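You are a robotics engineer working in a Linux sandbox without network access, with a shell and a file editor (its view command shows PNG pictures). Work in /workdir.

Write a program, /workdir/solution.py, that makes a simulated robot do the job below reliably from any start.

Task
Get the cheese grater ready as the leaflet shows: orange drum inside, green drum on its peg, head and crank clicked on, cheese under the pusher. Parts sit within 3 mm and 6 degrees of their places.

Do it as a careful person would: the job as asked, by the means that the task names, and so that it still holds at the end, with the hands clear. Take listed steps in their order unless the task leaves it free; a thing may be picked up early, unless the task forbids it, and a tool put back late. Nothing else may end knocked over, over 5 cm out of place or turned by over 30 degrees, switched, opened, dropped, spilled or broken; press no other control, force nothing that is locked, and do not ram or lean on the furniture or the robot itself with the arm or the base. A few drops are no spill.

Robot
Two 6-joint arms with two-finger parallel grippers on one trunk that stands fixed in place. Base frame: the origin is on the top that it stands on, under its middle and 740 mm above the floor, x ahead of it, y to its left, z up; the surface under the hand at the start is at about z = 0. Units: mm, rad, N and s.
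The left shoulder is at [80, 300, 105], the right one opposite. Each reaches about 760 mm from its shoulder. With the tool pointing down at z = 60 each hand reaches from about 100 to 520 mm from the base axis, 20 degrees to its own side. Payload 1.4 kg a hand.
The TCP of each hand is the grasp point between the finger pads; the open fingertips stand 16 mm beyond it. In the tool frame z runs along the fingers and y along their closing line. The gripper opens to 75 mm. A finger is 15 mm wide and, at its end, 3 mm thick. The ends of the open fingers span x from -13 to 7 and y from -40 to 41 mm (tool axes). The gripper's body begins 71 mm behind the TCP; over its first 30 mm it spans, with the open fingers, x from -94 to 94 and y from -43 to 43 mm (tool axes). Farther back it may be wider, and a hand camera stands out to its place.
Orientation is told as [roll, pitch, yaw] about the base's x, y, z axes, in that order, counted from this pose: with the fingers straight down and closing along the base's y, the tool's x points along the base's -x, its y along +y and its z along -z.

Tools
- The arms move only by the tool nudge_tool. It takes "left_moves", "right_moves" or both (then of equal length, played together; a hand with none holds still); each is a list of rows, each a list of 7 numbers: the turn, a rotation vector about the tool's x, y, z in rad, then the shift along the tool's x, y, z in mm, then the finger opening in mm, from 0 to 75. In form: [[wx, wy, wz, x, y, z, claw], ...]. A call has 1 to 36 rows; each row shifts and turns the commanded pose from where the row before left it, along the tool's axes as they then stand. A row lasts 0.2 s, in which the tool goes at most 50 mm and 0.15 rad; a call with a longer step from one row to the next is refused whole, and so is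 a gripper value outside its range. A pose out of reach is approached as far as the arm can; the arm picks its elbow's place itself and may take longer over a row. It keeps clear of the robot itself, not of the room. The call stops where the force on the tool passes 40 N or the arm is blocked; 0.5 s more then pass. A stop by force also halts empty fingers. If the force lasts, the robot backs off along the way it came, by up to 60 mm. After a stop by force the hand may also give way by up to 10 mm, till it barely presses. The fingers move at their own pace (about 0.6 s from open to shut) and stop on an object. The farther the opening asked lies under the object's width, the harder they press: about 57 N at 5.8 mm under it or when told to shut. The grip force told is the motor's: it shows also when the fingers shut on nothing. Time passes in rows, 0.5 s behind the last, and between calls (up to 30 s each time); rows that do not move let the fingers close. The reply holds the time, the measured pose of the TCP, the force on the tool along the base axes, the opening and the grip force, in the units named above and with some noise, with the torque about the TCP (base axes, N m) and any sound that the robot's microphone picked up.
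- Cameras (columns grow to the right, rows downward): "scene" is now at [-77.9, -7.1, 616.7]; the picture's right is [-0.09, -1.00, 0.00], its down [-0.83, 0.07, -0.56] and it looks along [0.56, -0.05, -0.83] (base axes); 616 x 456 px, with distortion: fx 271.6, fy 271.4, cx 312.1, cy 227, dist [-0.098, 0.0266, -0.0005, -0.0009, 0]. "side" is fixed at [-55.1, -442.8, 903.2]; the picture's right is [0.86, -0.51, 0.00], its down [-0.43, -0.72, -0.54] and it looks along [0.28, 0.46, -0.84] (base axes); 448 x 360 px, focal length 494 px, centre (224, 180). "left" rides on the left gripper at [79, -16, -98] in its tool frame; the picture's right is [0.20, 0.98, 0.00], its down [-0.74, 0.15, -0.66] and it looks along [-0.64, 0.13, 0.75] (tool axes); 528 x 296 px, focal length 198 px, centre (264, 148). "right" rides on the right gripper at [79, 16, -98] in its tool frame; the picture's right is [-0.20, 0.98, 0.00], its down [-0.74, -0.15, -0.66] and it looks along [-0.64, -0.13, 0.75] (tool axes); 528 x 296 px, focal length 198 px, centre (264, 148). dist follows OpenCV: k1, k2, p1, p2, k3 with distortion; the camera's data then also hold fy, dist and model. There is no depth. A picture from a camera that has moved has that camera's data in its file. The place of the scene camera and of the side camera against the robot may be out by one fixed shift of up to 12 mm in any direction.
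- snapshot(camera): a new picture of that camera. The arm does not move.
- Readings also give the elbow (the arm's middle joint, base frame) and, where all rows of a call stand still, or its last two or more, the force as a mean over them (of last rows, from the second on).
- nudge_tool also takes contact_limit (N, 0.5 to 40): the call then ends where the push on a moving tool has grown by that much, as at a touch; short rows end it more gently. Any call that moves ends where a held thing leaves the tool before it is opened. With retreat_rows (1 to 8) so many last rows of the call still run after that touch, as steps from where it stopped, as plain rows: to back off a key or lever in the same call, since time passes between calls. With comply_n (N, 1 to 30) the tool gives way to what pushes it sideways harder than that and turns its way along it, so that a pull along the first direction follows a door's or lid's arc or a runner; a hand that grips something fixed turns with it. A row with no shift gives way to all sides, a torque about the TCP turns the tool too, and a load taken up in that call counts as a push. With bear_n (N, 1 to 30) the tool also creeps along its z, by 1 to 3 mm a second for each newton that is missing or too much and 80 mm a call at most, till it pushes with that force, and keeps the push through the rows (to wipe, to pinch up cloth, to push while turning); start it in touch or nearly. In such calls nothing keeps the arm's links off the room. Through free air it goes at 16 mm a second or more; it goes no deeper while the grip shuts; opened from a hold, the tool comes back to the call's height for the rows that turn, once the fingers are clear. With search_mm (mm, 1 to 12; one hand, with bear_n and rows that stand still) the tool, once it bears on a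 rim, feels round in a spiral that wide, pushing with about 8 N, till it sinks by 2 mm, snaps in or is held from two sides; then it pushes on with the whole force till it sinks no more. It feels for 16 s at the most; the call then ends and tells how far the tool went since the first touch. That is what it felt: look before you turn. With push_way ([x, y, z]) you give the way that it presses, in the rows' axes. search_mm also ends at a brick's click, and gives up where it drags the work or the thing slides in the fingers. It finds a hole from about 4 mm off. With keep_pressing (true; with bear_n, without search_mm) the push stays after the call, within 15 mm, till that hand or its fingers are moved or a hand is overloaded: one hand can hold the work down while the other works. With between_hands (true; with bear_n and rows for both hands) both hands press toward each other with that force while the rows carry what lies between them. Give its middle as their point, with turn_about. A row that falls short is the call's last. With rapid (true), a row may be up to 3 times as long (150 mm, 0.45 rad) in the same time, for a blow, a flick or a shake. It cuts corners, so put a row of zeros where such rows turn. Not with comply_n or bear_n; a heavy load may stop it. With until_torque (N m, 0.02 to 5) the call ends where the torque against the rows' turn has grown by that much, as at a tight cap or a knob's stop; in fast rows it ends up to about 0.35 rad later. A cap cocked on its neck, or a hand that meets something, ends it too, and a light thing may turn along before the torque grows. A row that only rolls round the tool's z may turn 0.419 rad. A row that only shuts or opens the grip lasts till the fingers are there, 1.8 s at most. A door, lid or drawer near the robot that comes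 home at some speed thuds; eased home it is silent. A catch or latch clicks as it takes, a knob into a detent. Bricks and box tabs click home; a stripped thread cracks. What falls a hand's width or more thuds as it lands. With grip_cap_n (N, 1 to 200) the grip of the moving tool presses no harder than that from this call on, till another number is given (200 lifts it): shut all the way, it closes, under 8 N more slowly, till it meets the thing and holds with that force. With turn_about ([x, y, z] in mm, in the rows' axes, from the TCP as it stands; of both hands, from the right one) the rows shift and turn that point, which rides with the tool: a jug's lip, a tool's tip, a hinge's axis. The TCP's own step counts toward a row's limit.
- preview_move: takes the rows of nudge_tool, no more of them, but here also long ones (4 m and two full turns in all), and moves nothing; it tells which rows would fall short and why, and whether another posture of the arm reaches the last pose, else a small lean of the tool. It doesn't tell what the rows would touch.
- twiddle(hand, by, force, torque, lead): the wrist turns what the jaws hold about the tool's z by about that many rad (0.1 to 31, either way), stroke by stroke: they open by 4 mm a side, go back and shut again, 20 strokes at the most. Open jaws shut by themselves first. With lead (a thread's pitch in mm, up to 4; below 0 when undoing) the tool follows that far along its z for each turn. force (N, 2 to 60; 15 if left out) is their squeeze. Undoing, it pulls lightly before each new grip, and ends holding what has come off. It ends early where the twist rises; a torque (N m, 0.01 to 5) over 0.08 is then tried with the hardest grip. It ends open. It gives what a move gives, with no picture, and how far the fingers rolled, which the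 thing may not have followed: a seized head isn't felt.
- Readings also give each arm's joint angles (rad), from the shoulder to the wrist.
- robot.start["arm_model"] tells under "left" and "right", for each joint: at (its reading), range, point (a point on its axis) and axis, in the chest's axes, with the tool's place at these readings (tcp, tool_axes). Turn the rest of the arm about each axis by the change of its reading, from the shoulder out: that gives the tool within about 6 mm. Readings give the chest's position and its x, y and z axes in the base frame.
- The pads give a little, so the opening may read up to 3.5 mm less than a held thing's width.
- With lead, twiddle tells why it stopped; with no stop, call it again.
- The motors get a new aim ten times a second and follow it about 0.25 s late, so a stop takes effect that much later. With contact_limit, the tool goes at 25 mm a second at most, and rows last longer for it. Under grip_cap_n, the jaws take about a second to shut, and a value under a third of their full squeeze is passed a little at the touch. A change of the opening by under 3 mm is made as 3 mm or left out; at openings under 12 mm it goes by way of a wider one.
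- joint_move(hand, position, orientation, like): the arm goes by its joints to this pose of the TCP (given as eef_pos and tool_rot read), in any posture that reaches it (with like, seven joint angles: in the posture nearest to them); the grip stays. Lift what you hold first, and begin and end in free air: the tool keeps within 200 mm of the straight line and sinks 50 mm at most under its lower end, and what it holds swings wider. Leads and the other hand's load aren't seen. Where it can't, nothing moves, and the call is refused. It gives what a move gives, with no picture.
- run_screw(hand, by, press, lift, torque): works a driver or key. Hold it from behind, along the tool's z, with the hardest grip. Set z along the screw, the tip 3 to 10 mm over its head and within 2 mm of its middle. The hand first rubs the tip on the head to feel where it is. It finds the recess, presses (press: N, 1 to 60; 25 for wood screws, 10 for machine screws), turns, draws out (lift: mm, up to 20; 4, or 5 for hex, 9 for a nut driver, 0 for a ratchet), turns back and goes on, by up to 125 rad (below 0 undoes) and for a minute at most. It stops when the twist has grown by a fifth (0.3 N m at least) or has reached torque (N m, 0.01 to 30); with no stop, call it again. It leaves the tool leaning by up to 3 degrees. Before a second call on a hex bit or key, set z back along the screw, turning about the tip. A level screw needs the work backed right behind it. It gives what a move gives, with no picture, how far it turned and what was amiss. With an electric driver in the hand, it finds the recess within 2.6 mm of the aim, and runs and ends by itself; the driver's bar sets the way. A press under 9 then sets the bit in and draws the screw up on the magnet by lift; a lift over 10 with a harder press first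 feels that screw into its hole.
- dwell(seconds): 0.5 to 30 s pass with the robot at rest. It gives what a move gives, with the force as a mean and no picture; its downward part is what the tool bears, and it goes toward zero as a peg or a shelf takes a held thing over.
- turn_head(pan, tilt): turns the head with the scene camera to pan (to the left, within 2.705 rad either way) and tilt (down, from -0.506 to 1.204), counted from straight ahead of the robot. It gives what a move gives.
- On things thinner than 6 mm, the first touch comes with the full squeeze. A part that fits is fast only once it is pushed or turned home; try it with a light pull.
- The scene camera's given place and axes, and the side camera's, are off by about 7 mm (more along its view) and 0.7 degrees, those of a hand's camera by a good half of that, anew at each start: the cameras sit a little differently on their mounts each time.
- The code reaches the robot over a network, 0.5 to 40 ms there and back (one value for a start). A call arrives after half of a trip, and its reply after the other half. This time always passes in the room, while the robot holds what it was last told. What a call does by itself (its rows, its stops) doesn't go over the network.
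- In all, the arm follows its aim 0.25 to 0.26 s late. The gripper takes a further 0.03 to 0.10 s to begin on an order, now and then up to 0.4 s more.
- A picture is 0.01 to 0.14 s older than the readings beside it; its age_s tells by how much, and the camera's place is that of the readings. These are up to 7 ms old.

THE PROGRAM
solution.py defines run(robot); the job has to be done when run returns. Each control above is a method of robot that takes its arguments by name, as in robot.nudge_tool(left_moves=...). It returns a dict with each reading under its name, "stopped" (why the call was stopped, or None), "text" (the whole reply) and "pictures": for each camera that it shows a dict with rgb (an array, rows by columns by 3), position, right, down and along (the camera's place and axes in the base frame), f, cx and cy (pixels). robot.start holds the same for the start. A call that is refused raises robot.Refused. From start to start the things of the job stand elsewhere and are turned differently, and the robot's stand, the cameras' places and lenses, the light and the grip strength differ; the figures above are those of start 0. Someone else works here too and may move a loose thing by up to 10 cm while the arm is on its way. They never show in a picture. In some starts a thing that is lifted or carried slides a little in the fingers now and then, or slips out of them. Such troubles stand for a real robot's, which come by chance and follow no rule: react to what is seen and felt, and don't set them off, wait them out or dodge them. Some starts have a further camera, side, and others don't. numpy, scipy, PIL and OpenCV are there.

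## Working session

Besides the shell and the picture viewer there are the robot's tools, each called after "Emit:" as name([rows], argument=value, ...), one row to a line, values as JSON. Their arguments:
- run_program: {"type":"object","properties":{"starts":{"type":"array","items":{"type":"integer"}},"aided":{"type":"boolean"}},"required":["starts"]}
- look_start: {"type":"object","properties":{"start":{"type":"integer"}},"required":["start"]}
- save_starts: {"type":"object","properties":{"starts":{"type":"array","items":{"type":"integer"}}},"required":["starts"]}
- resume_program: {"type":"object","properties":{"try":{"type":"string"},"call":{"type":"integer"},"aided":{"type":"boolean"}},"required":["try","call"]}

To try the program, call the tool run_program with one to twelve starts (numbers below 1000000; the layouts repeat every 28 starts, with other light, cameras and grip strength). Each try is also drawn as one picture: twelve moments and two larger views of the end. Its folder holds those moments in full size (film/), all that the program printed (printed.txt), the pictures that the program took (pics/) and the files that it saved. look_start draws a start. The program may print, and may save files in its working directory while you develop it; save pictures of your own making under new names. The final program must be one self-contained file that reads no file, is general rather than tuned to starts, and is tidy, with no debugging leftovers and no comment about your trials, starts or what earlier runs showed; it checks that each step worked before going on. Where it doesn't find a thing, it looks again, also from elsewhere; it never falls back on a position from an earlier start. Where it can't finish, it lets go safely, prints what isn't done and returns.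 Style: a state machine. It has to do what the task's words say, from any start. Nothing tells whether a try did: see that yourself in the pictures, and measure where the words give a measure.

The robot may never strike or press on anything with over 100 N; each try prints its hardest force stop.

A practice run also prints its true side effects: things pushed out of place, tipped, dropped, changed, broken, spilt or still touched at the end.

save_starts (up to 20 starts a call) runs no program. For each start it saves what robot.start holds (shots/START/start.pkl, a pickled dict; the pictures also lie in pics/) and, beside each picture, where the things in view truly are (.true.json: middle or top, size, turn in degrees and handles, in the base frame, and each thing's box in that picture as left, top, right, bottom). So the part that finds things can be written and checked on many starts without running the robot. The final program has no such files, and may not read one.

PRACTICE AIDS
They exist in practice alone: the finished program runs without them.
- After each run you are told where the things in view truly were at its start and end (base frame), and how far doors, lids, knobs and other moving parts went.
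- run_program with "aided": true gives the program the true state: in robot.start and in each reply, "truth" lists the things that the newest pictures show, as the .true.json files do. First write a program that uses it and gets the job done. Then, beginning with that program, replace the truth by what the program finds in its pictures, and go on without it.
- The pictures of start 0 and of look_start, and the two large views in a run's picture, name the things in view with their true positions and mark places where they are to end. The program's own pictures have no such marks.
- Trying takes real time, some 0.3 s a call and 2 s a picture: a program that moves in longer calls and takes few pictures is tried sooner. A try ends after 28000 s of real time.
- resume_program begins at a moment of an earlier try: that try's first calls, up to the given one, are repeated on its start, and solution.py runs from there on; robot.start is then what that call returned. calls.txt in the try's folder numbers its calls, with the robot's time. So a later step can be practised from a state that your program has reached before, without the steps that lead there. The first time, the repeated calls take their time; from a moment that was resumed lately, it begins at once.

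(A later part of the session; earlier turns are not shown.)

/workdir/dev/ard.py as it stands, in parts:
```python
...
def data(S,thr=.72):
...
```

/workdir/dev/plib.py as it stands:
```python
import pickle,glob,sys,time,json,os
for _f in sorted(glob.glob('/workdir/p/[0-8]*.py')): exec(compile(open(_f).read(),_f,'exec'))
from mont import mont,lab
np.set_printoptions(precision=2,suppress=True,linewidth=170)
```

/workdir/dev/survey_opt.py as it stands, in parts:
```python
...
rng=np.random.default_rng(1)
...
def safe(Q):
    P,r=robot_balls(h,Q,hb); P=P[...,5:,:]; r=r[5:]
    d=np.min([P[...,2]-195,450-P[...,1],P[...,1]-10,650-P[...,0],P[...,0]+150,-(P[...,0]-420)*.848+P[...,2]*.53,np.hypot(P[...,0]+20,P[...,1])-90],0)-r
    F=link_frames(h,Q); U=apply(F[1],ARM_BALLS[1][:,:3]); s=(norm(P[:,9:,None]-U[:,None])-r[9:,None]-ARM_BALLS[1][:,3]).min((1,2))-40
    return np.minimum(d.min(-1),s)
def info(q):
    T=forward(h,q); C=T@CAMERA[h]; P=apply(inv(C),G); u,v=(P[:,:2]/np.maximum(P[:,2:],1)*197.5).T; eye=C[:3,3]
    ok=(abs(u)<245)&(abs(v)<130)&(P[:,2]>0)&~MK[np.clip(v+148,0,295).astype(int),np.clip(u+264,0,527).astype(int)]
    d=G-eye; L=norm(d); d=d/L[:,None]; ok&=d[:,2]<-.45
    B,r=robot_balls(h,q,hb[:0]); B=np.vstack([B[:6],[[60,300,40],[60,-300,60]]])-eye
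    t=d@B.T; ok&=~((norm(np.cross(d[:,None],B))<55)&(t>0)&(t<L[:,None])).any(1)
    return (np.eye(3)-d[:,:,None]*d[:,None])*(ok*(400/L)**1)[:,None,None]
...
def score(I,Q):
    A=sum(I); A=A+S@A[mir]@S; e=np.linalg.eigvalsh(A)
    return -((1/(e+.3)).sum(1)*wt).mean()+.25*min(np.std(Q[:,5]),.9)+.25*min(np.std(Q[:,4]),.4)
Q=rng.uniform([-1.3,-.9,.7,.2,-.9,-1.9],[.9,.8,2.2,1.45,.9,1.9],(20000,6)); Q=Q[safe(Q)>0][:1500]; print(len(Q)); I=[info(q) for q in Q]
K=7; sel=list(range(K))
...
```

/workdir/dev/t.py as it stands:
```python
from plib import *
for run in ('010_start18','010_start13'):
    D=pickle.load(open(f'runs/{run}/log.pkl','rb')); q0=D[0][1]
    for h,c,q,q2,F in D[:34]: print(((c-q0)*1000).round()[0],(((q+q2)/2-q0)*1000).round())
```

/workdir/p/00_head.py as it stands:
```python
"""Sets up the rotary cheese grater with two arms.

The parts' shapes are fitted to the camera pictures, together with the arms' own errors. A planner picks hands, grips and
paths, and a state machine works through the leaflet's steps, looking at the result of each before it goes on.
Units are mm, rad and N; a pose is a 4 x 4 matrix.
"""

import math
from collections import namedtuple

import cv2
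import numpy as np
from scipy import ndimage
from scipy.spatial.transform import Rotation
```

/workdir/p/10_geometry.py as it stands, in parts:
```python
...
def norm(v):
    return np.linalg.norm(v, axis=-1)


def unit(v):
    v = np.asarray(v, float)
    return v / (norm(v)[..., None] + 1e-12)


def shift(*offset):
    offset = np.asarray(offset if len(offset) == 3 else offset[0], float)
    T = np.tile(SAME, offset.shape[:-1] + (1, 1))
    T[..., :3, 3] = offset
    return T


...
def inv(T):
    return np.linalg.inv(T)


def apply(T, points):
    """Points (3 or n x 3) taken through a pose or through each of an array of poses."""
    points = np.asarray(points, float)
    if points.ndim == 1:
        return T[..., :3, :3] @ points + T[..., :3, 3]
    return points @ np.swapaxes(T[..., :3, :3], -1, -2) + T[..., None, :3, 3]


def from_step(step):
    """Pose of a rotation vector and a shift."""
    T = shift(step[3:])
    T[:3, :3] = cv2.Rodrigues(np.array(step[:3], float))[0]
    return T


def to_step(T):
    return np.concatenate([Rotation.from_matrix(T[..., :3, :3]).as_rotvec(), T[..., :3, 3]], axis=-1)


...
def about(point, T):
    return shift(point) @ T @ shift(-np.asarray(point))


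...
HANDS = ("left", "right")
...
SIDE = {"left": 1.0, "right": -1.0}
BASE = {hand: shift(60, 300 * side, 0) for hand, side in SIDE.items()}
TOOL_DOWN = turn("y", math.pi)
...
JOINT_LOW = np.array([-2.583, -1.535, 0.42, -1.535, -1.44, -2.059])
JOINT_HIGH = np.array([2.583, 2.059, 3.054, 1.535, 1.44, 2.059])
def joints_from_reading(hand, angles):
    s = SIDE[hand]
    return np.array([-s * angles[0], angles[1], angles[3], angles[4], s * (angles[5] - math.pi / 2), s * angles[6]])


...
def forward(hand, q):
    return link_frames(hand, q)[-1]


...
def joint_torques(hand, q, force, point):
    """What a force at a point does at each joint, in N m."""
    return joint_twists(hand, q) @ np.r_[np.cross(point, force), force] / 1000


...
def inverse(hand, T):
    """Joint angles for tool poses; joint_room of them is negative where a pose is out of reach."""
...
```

```bash
cd /workdir && cat > p/30_body.py <<'EOF'
# ---------------------------------------------------------------- driving the arms

STIFFNESS = np.array([80.0, 80, 80, 10, 10, 10])
FRICTION_LAG = np.array([0.003, 0.009, 0.007, 0.009, 0.008, 0.007])
Posture = namedtuple("Posture", "q way width")


class Trouble(Exception):
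    """A step did not go as planned."""


class Stopped(Trouble):
    """The robot cut a move short."""


class Arm:
    """One arm's readings, and what it has been told: joint angles, opening, and the force it is to exert."""

    def __init__(self, hand, reading):
        self.hand, self.way, self.trim = hand, np.zeros(6), np.zeros(6)
        self.force, self.force_at = np.zeros(3), np.zeros(3)
        self.read(reading)
        self.aim, self.claw = self.q, min(OPEN, self.width)

    def read(self, reading):
        tool = shift(reading[self.hand + "_eef_pos"])
        tool[:3, :3] = Rotation.from_euler("xyz", reading[self.hand + "_tool_rot"]).as_matrix() @ TOOL_DOWN[:3, :3]
        self.q = 0.7 * inverse(self.hand, tool) + 0.3 * joints_from_reading(self.hand, reading[self.hand + "_joint angles"])
        self.width, self.felt = reading[self.hand + "_grip_width"], np.array(reading[self.hand + "_ft_force"])

    def row_to(self, before, q):
        """The row that brings the soft joints to q against friction and load."""
        self.way = np.clip(self.way + (q - before) / 0.003, -1, 1)
        load = joint_torques(self.hand, q, self.force, apply(forward(self.hand, q), self.force_at))
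        aim = q + self.way * FRICTION_LAG + load / STIFFNESS + self.trim
        aim = np.clip(aim, JOINT_LOW + 0.012, JOINT_HIGH - 0.012)
        while True:
            step = to_step(inv(forward(self.hand, self.aim)) @ forward(self.hand, aim))
            if norm(step[:3]) < 0.149 and norm(step[3:]) < 49.5:
                self.aim = aim
                return [*map(float, step), float(self.claw)]
            aim = aim + 0.1 * (self.aim - aim)


def paced(hand, corners, speed=1.0, least=1):
    """Joint angles, one set a row, along straight lines through the corners, starting and ending gently."""
    fine = np.vstack([np.linspace(a, b, 16)[:-1] for a, b in zip(corners, corners[1:])] + [corners[-1]])
    tools = forward(hand, fine)
    steps = to_step(inv(tools[:-1]) @ tools[1:])
    rows = np.max([norm(steps[:, :3]) / 0.125, norm(steps[:, 3:]) / 38, abs(np.diff(fine, axis=0)).max(1) / 0.18], axis=0)
    along = np.r_[0, np.cumsum(rows + 1e-9)] / speed
    n = max(least, int(along[-1] + 3) if along[-1] > 0.4 else 1)
    pace = np.minimum(np.minimum(np.arange(1, n + 1), np.arange(n, 0, -1)), 3)
    marks = np.cumsum(pace) / pace.sum() * along[-1]
    return np.column_stack([np.interp(marks, along, column) for column in fine.T])


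class Body:
    def __init__(self, robot):
        self.robot = robot
        self.arms = {hand: Arm(hand, robot.start) for hand in HANDS}
        self.fixed_cameras = [name for name in robot.start["pictures"] if name not in HANDS]

    def play(self, paths, **options):
        """Runs the arms through their lists of joint angles together; returns the replies' text."""
        n, text = max(map(len, paths.values())), ""
        paths = {hand: np.vstack([self.arms[hand].q, path, *[path[-1]] * (n - len(path))]) for hand, path in paths.items()}
        for first in range(0, n, 36):
            moves = {hand + "_moves": [self.arms[hand].row_to(*path[k:k + 2]) for k in range(first, min(n, first + 36))]
                     for hand, path in paths.items()}
            reply = self.robot.nudge_tool(**moves, **options)
            text += reply["text"]
            for hand, arm in self.arms.items():
                arm.read(reply)
                if reply["stopped"] or any(key.startswith(hand) and "reach" in key for key in reply):
                    arm.aim = arm.q
            if reply["stopped"]:
                raise Stopped(reply["stopped"])
        return text

    def move(self, hand, corners, speed=1.0):
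        path = paced(hand, [self.arms[hand].q, *corners], speed)
        return self.play({hand: [*path, path[-1]]})

    def set_claw(self, hand, opening, **options):
        arm = self.arms[hand]
        arm.claw = float(np.clip(opening, 0, OPEN))
        reply = self.robot.nudge_tool(**{hand + "_moves": [[0, 0, 0, 0, 0, 0, arm.claw]] * 2}, **options)
        for each in self.arms.values():
            each.read(reply)

    def picture(self, camera):
        postures = {hand: Posture(arm.q, arm.way, arm.width) for hand, arm in self.arms.items()}
        return Picture(camera, self.robot.snapshot(camera=camera)["pictures"][camera], postures)


EOF
cat > dev/rec.py <<'EOF'


import pickle, time, traceback
class Recorder:
    """dev only: logs every call"""
    def __init__(s,robot): s.robot=robot; s.start=robot.start; s.Refused=robot.Refused; s.log=[('start',{},s.pack(robot.start))]; s.truth={t['name']:t for t in robot.start.get('truth') or []}; s.clock=0
    def pack(s,r):
        r=dict(r); r['pictures']={c:{**p,'rgb':cv2.imencode('.png',p['rgb'])[1]} for c,p in (r.get('pictures') or {}).items()}; return r
    def __getattr__(s,name):
        def call(**kw):
            r=getattr(s.robot,name)(**kw); s.log.append((name,kw,s.pack(r))); s.clock=r.get('clock',s.clock)
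            for t in r.get('truth') or []: s.truth[t['name']]=t
            odd=[f'{k}: {r[k]}' for k in r if 'reach' in k or 'sound' in k or 'heard' in k]
            if r.get('stopped') or odd: print(f'  [{len(s.log)-1}] ROBOT',r.get('stopped'),odd)
            return r
        return call
EOF
cat > dev/tail_survey.py <<'EOF'
SURVEY = np.array([(0.25, 0.27, 1.43, 1.45, -0.69, 1.54), (-1.17, -0.35, 1.42, 1.45, -0.22, 0.96), (0.04, -0.68, 1.81, 1.45, 0.27, -1.16), (-0.47, -0.65, 1.44, 1.45, 0.4, -1.26), (-0.12, -0.56, 2.07, 1.41, 0.54, -1.73), (-0.47, 0.22, 0.89, 1.04, -0.51, -1.9), (-0.35, 0.35, 0.7, 1.13, -0.48, -1.9)])
def Picture(c,d,po): return (c,{**d,'rgb':cv2.imencode('.png',d['rgb'])[1]},{h:tuple(p) for h,p in po.items()})
def run(robot):
    R=Recorder(robot); b=Body(R); pics=[]
    mir={h:np.array([s,1,1,1,s,s]) for h,s in SIDE.items()}
    try:
        paths={}
        for h,a in b.arms.items():
            T=forward(h,a.q); out=unit((T[:3,3]-BASE[h][:3,3])*[1,1,0])
            paths[h]=[a.q]+[inverse(h,shift(0,0,z)@about(T[:3,3],from_step([*np.cross(out,Z)*z/400,0,0,0]))@T) for z in (30,60,90,120)]
        for k,q in enumerate(SURVEY):
            P={h:paced(h,(paths[h] if k==0 else [b.arms[h].q])+[q*mir[h]]) for h in HANDS}
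            b.play({h:[*p,p[-1]] for h,p in P.items()})
            print([((b.arms[h].q-q*mir[h])*1000).round().tolist() for h in HANDS])
            pics+=[b.picture(h) for h in HANDS]
            if k==3: pics+=[b.picture(c) for c in b.fixed_cameras]
            for a in b.arms.values(): a.claw=14
        pics+=[b.picture(c) for c in b.fixed_cameras]
        for k in range(3): p=b.picture('left')[1]; print(p['position'].tolist(),p['right'].tolist(),p['along'].tolist())
    finally: pickle.dump((pics,R.truth,robot.start['truth']),open('log.pkl','wb'))
EOF
cat p/00_head.py p/10_geometry.py p/30_body.py dev/rec.py dev/tail_survey.py > solution.py
```

```text
(no output)
```

Emit:
run_program(starts=[19,8], aided=true)

```text
start 19: the program crashed; ended at 0 s after 0 calls; force stops 0; side effects: none; picture: runs/015_start19/film.png
truly, at the start (base frame, mm): grater stand middle [310.0, -205.0, 66.0], turned -104.0 degrees; catch cup middle [405.0, 15.0, 41.0], turned -90.0 degrees; coarse drum middle [299.0, 164.0, 73.0], turned 100.0 degrees; fine drum middle [369.0, -395.0, 73.0], turned -62.0 degrees; cheddar cube middle [214.0, -421.0, 30.0], turned 42.0 degrees; food pusher middle [396.0, 141.0, 44.0], turned -130.0 degrees; grater head middle [211.0, 302.0, 43.0], turned -7.0 degrees; grater crank middle [469.0, -443.0, 35.0], turned 118.0 degrees; short beech board middle [335.0, -175.0, 6.0], turned -90.0 degrees; red napkin middle [179.0, -919.0, 19.0], its own corners [[229.0, -984.0, 1.0], [243.0, -866.0, 2.0], [156.0, -795.0, 1.0], [120.0, -1043.0, 1.0]], 32% lying open
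truly, at the end (base frame, mm): grater stand middle [310.0, -205.0, 66.0], turned -104.0 degrees; catch cup middle [405.0, 15.0, 41.0], turned -90.0 degrees; coarse drum middle [299.0, 164.0, 73.0], turned 100.0 degrees; fine drum middle [369.0, -395.0, 73.0], turned -62.0 degrees; cheddar cube middle [214.0, -421.0, 30.0], turned 42.0 degrees; food pusher middle [396.0, 141.0, 44.0], turned -130.0 degrees; grater head middle [211.0, 302.0, 43.0], turned -7.0 degrees; grater crank middle [469.0, -443.0, 35.0], turned 118.0 degrees; short beech board middle [335.0, -175.0, 6.0], turned -90.0 degrees; red napkin middle [179.0, -919.0, 19.0], its own corners [[229.0, -984.0, 1.0], [243.0, -866.0, 2.0], [156.0, -795.0, 1.0], [120.0, -1043.0, 1.0]], 32% lying open
Traceback (most recent call last):
  File "solution.py", line 296, in run
    R=Recorder(robot); b=Body(R); pics=[]
                         ~~~~^^^
  File "solution.py", line 241, in __init__
    self.arms = {hand: Arm(hand, robot.start) for hand in HANDS}
                       ~~~^^^^^^^^^^^^^^^^^^^
  File "solution.py", line 203, in __init__
    self.aim, self.claw = self.q, min(OPEN, self.width)
                                      ^^^^
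NameError: name 'OPEN' is not defined

start 8: the program crashed; ended at 0 s after 0 calls; force stops 0; side effects: none; picture: runs/015_start8/film.png
truly, at the start (base frame, mm): grater stand middle [223.0, -158.0, 66.0], turned 91.0 degrees; catch cup middle [353.0, 28.0, 41.0], turned -92.0 degrees; coarse drum middle [270.0, 176.0, 73.0], turned 160.0 degrees; fine drum middle [334.0, -338.0, 73.0], turned -102.0 degrees; cheddar cube middle [289.0, -538.0, 25.0], turned -140.0 degrees; food pusher middle [244.0, 67.0, 44.0], turned -79.0 degrees; grater head middle [537.0, 148.0, 43.0], turned 116.0 degrees; grater crank middle [228.0, -343.0, 35.0], turned -65.0 degrees; cheese grater leaflet middle [547.0, -178.0, 133.0], turned -91.0 degrees; short beech board middle [277.0, -159.0, 6.0], turned -92.0 degrees
truly, at the end (base frame, mm): grater stand middle [223.0, -158.0, 66.0], turned 91.0 degrees; catch cup middle [353.0, 28.0, 41.0], turned -92.0 degrees; coarse drum middle [270.0, 176.0, 73.0], turned 160.0 degrees; fine drum middle [334.0, -338.0, 73.0], turned -102.0 degrees; cheddar cube middle [289.0, -538.0, 25.0], turned -140.0 degrees; food pusher middle [244.0, 67.0, 44.0], turned -79.0 degrees; grater head middle [537.0, 148.0, 43.0], turned 116.0 degrees; grater crank middle [228.0, -343.0, 35.0], turned -65.0 degrees; cheese grater leaflet middle [547.0, -178.0, 133.0], turned -91.0 degrees; short beech board middle [277.0, -159.0, 6.0], turned -92.0 degrees
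Traceback (most recent call last):
  File "solution.py", line 296, in run
    R=Recorder(robot); b=Body(R); pics=[]
                         ~~~~^^^
  File "solution.py", line 241, in __init__
    self.arms = {hand: Arm(hand, robot.start) for hand in HANDS}
                       ~~~^^^^^^^^^^^^^^^^^^^
  File "solution.py", line 203, in __init__
    self.aim, self.claw = self.q, min(OPEN, self.width)
                                      ^^^^
NameError: name 'OPEN' is not defined
```

```bash
cd /workdir && cat p/00_head.py p/10_geometry.py p/20_shapes.py p/30_body.py dev/rec.py dev/tail_survey.py > solution.py
```

```text
(no output)
```

Emit:
run_program(starts=[19], aided=true)

```text
start 19: the program ran to its end; ended at 25 s after 28 calls; force stops 0; side effects: none; picture: runs/016_start19/film.png
truly, at the start (base frame, mm): grater stand middle [310.0, -205.0, 66.0], turned -104.0 degrees; catch cup middle [405.0, 15.0, 41.0], turned -90.0 degrees; coarse drum middle [299.0, 164.0, 73.0], turned 100.0 degrees; fine drum middle [369.0, -395.0, 73.0], turned -62.0 degrees; cheddar cube middle [214.0, -421.0, 30.0], turned 42.0 degrees; food pusher middle [396.0, 141.0, 44.0], turned -130.0 degrees; grater head middle [211.0, 302.0, 43.0], turned -7.0 degrees; grater crank middle [469.0, -443.0, 35.0], turned 118.0 degrees; short beech board middle [335.0, -175.0, 6.0], turned -90.0 degrees; red napkin middle [179.0, -919.0, 19.0], its own corners [[229.0, -984.0, 1.0], [243.0, -866.0, 2.0], [156.0, -795.0, 1.0], [120.0, -1043.0, 1.0]], 32% lying open
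truly, at the end (base frame, mm): grater stand middle [310.0, -205.0, 66.0], turned -104.0 degrees; catch cup middle [405.0, 15.0, 41.0], turned -90.0 degrees; coarse drum middle [299.0, 164.0, 73.0], turned 100.0 degrees; fine drum middle [369.0, -395.0, 73.0], turned -62.0 degrees; cheddar cube middle [214.0, -421.0, 30.0], turned 42.0 degrees; food pusher middle [396.0, 141.0, 44.0], turned -130.0 degrees; grater head middle [211.0, 302.0, 43.0], turned -7.0 degrees; grater crank middle [469.0, -443.0, 35.0], turned 118.0 degrees; cheese grater leaflet middle [610.0, -123.0, 133.0], turned -92.0 degrees; short beech board middle [335.0, -175.0, 6.0], turned -90.0 degrees
[[-2.0, 3.0, -1.0, -3.0, 4.0, -4.0], [0.0, -7.0, 8.0, -9.0, -2.0, -4.0]]
[[-2.0, 1.0, -14.0, -4.0, 1.0, 1.0], [5.0, -1.0, -10.0, 1.0, -4.0, -7.0]]
[[8.0, -4.0, -1.0, 11.0, -2.0, -9.0], [-5.0, -9.0, 6.0, 18.0, 5.0, 5.0]]
[[-13.0, 1.0, 3.0, -6.0, 8.0, 3.0], [4.0, 0.0, 8.0, 2.0, -7.0, -4.0]]
[[9.0, 1.0, -2.0, -5.0, -1.0, -9.0], [-1.0, 2.0, 2.0, 1.0, 4.0, 4.0]]
[[7.0, -8.0, 15.0, -3.0, -4.0, -5.0], [8.0, -6.0, 11.0, -15.0, -14.0, -4.0]]
[[1.0, -12.0, 25.0, -14.0, -1.0, 1.0], [6.0, -18.0, 28.0, -17.0, -3.0, 1.0]]
[520.8, 213.0, 437.0] [0.4518, -0.2824, 0.8462] [-0.0775, -0.9575, -0.2781]
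[520.8, 213.0, 437.0] [0.4518, -0.2824, 0.8462] [-0.0775, -0.9575, -0.2781]
[520.8, 213.0, 437.0] [0.4518, -0.2824, 0.8462] [-0.0776, -0.9575, -0.2781]
```

```bash
cd /workdir; python3 dev/mont.py 16 4 0.8 1-30
```

```text
(no output)
```

View /workdir/dev/v.png

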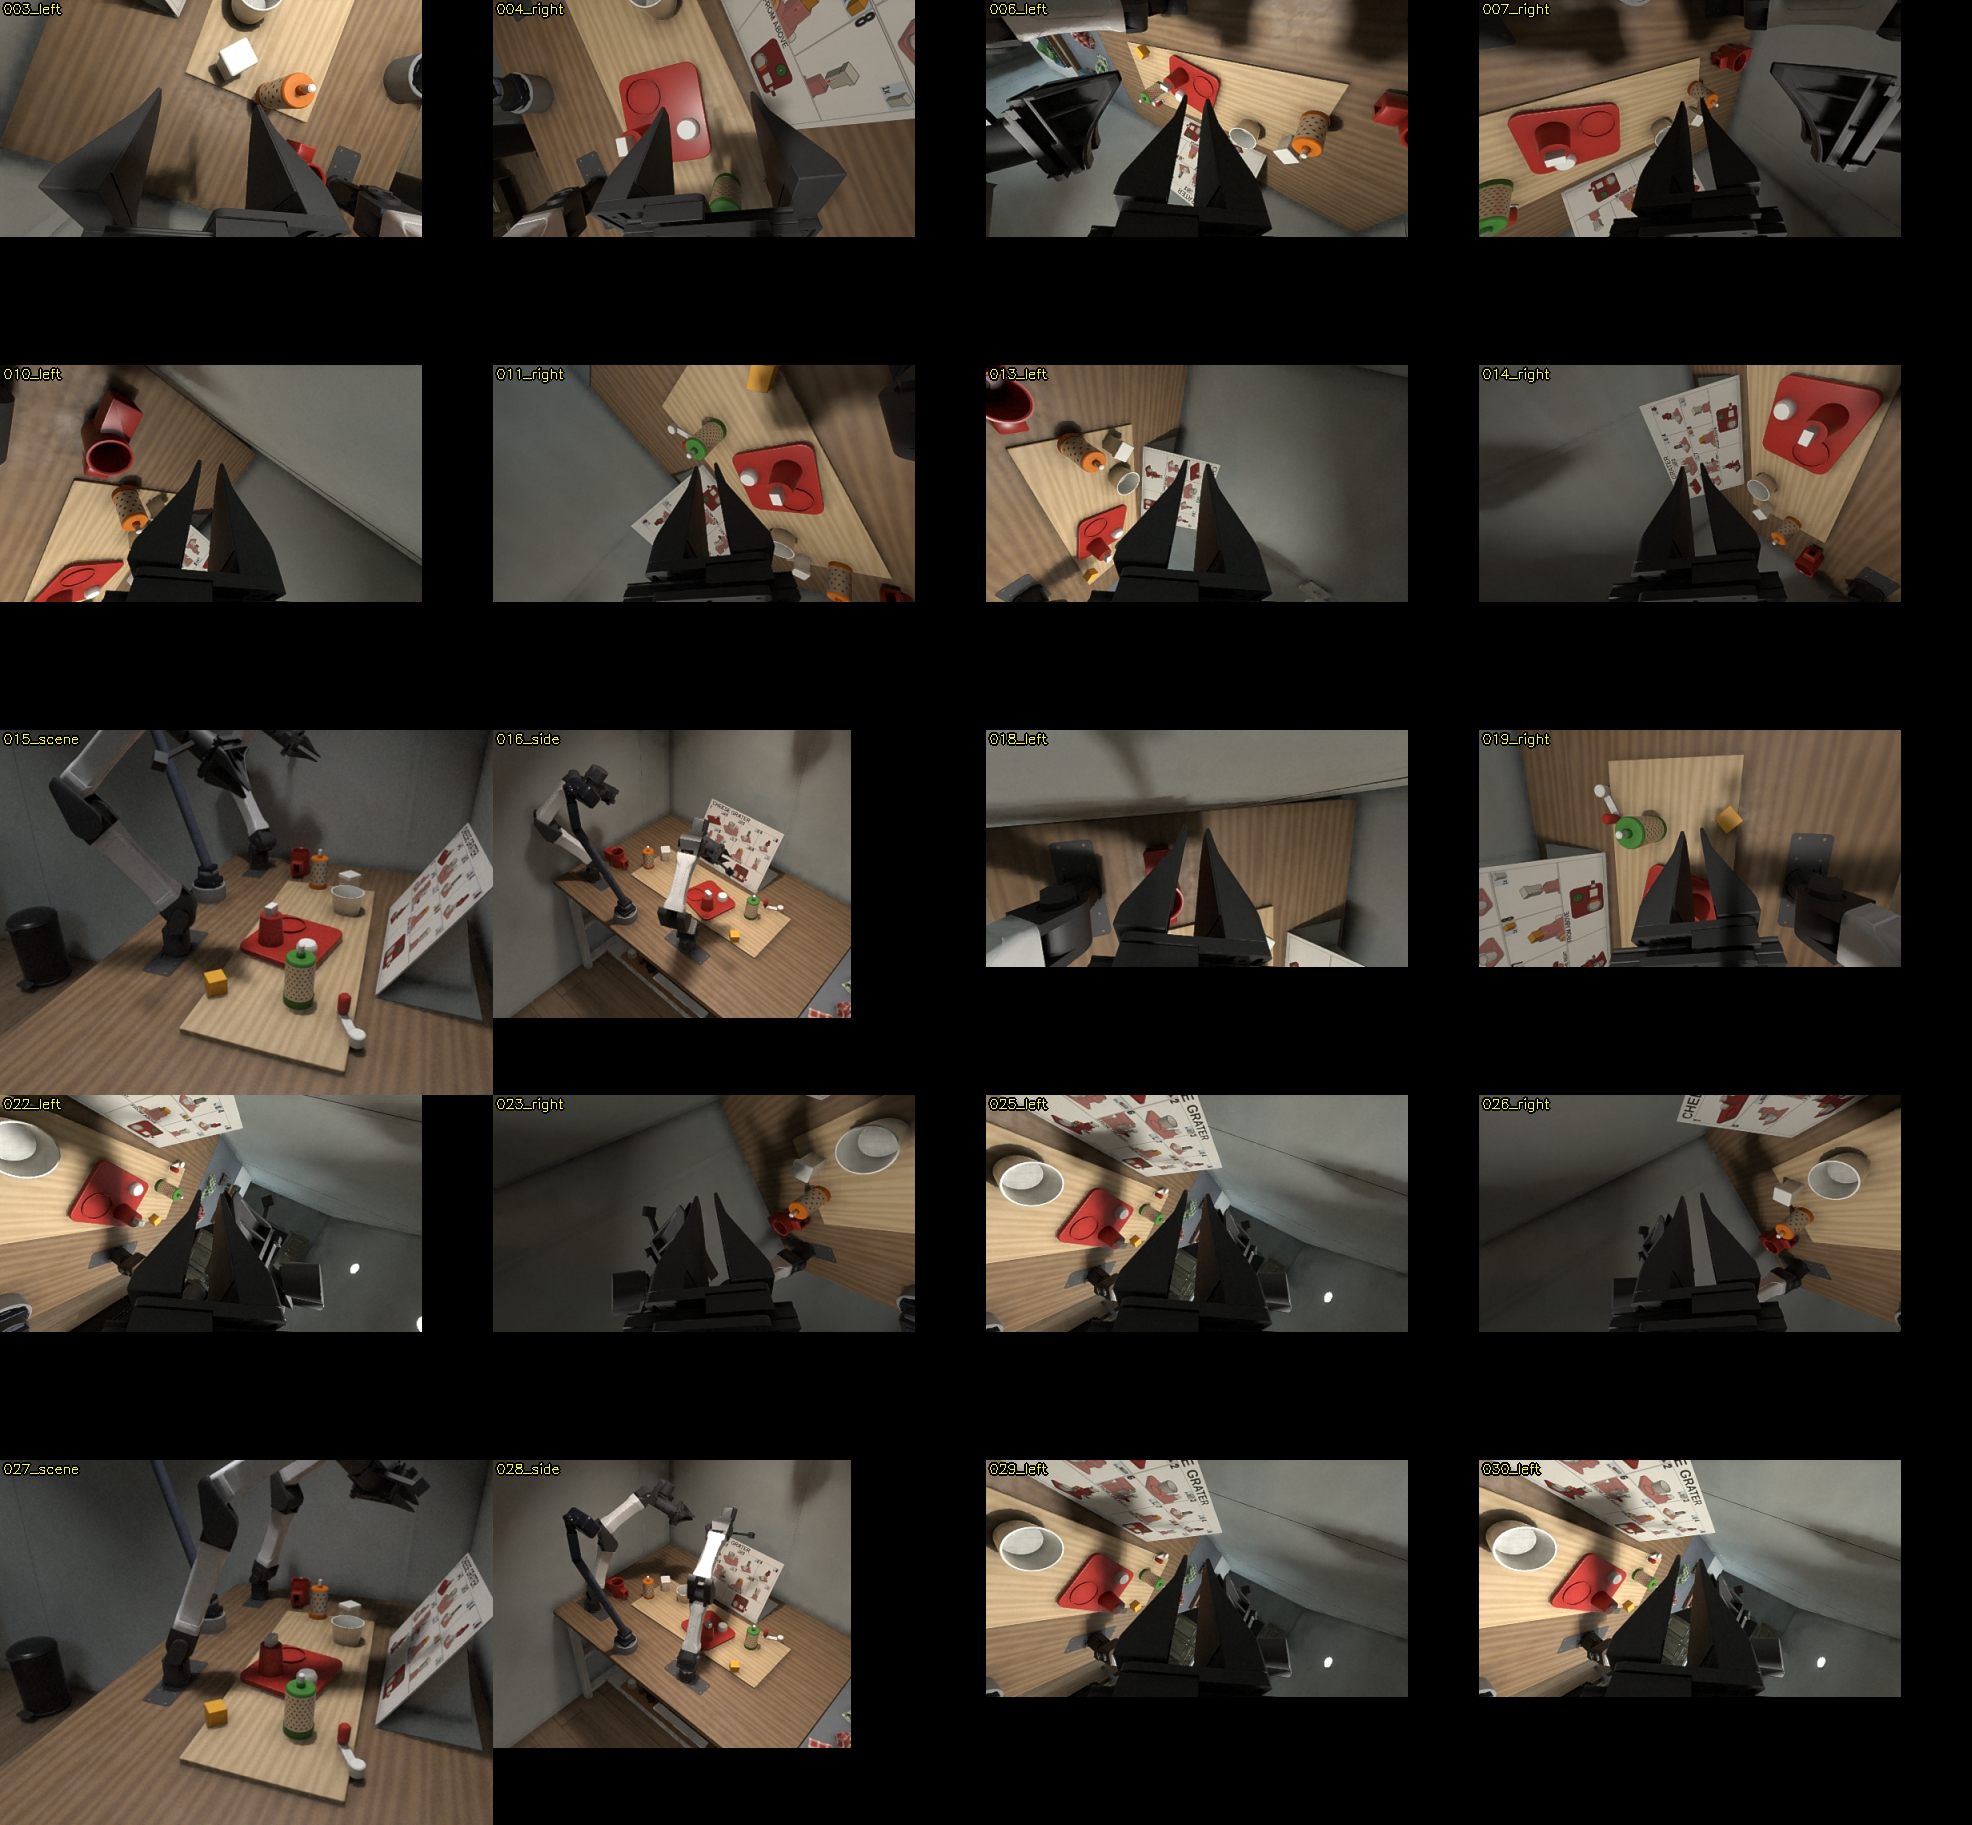

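```bash
cd /workdir && python3 - <<'EOF'
s=open('dev/survey_opt.py').read()
s=s[:s.index('K=7')].replace('20000','60000').replace('[:1500]','[:6000]')+'''
q=np.array([(0.25, 0.27, 1.43, 1.45, -0.69, 1.54), (-1.17, -0.35, 1.42, 1.45, -0.22, 0.96), (0.04, -0.68, 1.81, 1.45, 0.27, -1.16), (-0.47, -0.65, 1.44, 1.45, 0.4, -1.26), (-0.12, -0.56, 2.07, 1.41, 0.54, -1.73), (-0.42, 0.28, 0.8, 1.08, -0.5, -1.9)])
J=[info(a) for a in q]
sc=np.array([score(J+[I[j]],np.vstack([q,Q[j]])) for j in range(len(Q))])
for j in np.argsort(-sc)[:14]: C=forward(h,Q[j])@CAMERA[h]; print(sc[j].round(3),Q[j],C[:3,3],C[:3,2])
'''
open('dev/t.py','w').write(s)
EOF
OMP_NUM_THREADS=1 python3 dev/t.py
```

```text
0.1859707719082719
6000
-0.784 [-0.43  0.25  0.86  1.   -0.45 -1.9 ] [501.81 184.18 451.27] [-0.11 -0.96 -0.27]
-0.786 [-0.35  0.34  0.7   1.13 -0.36 -1.77] [506.07 234.34 435.72] [ 0.07 -0.96 -0.26]
-0.788 [-0.5   0.2   1.03  0.8  -0.2  -1.71] [491.52 187.76 427.12] [ 0.12 -0.96 -0.23]
-0.802 [-1.16 -0.39  1.87  1.34  0.7  -1.73] [257.68 194.21 387.9 ] [ 0.13 -0.33 -0.94]
-0.807 [-0.16  0.03  1.37  0.28 -0.85 -1.86] [530.24 253.05 463.5 ] [-0.16 -0.99 -0.05]
-0.808 [-0.26  0.08  1.11  0.64 -0.52 -1.75] [501.52 257.08 469.26] [ 0.07 -1.   -0.07]
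-0.809 [-0.33 -0.17  1.12  1.17 -0.11 -1.66] [353.64 320.97 470.63] [ 0.34 -0.89 -0.29]
-0.81 [-0.48 -0.17  1.03  1.4  -0.34 -1.79] [339.14 259.12 464.37] [-0.08 -0.94 -0.32]
-0.811 [-0.54  0.15  0.99  0.75 -0.21 -1.75] [471.84 178.2  476.43] [ 0.09 -0.98 -0.17]
-0.811 [-0.83 -0.31  1.46  0.77  0.3  -1.46] [312.21 224.51 446.86] [ 0.35 -0.93 -0.13]
-0.813 [-0.44  0.36  0.74  1.   -0.31 -1.88] [523.58 187.53 446.11] [ 0.01 -0.95 -0.32]
-0.814 [-0.15 -0.19  0.95  1.14 -0.6  -1.87] [354.82 317.52 538.53] [ 0.07 -0.99 -0.14]
-0.815 [-1.28 -0.35  1.31  1.2   0.74 -1.22] [211.75 235.03 468.17] [ 0.37 -0.9  -0.23]
-0.82 [-0.75 -0.45  1.13  1.2   0.43 -1.54] [220.15 340.53 524.59] [ 0.51 -0.85 -0.15]
```

```bash
cd /workdir && python3 - <<'EOF'
s=open('dev/survey_opt.py').read()
s=s[:s.index('Q=rng.uniform')]+'''
q=np.array([(0.25, 0.27, 1.43, 1.45, -0.69, 1.54), (-1.12, -0.35, 1.42, 1.45, -0.22, 0.96),(-0.42, 0.28, 0.8, 1.08, -0.48, -1.9),(-1.16,-0.39,1.87,1.34,0.7,-1.73),(-0.12, -0.56, 2.07, 1.41, 0.54, -1.73), (0.04, -0.68, 1.81, 1.45, 0.27, -1.16), (-0.47, -0.65, 1.44, 1.45, 0.4, -1.26)])
print([safe(np.linspace(a,b,20)).min().round() for a,b in zip(q,q[1:])])
'''
open('dev/t.py','w').write(s)
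s=open('dev/tail_survey.py').read().split('\n')
s[0]='SURVEY=np.array([(0.25, 0.27, 1.43, 1.45, -0.69, 1.54), (-1.12, -0.35, 1.42, 1.45, -0.22, 0.96),(-0.42, 0.28, 0.8, 1.08, -0.48, -1.9),(-1.16,-0.39,1.87,1.34,0.7,-1.73),(-0.12, -0.56, 2.07, 1.41, 0.54, -1.73), (0.04, -0.68, 1.81, 1.45, 0.27, -1.16), (-0.47, -0.65, 1.44, 1.45, 0.4, -1.26)])'
s='\n'.join(l for l in s if 'range(3)' not in l).replace('k==3','k==2')
open('dev/tail_survey.py','w').write(s)
EOF
OMP_NUM_THREADS=1 python3 dev/t.py; cat p/00_head.py p/10_geometry.py p/20_shapes.py p/30_body.py dev/rec.py dev/tail_survey.py > solution.py; df -h /workdir | tail -1
sed -i '/print(\[((b.arms/d' dev/tail_survey.py; cat p/00_head.py p/10_geometry.py p/20_shapes.py p/30_body.py dev/rec.py dev/tail_survey.py > solution.py
```

```text
0.1859707719082719
[np.float64(-0.0), np.float64(-7.0), np.float64(-10.0), np.float64(0.0), np.float64(-7.0), np.float64(1.0)]
/dev/vda        252G  1.9G   80G   3% /
```

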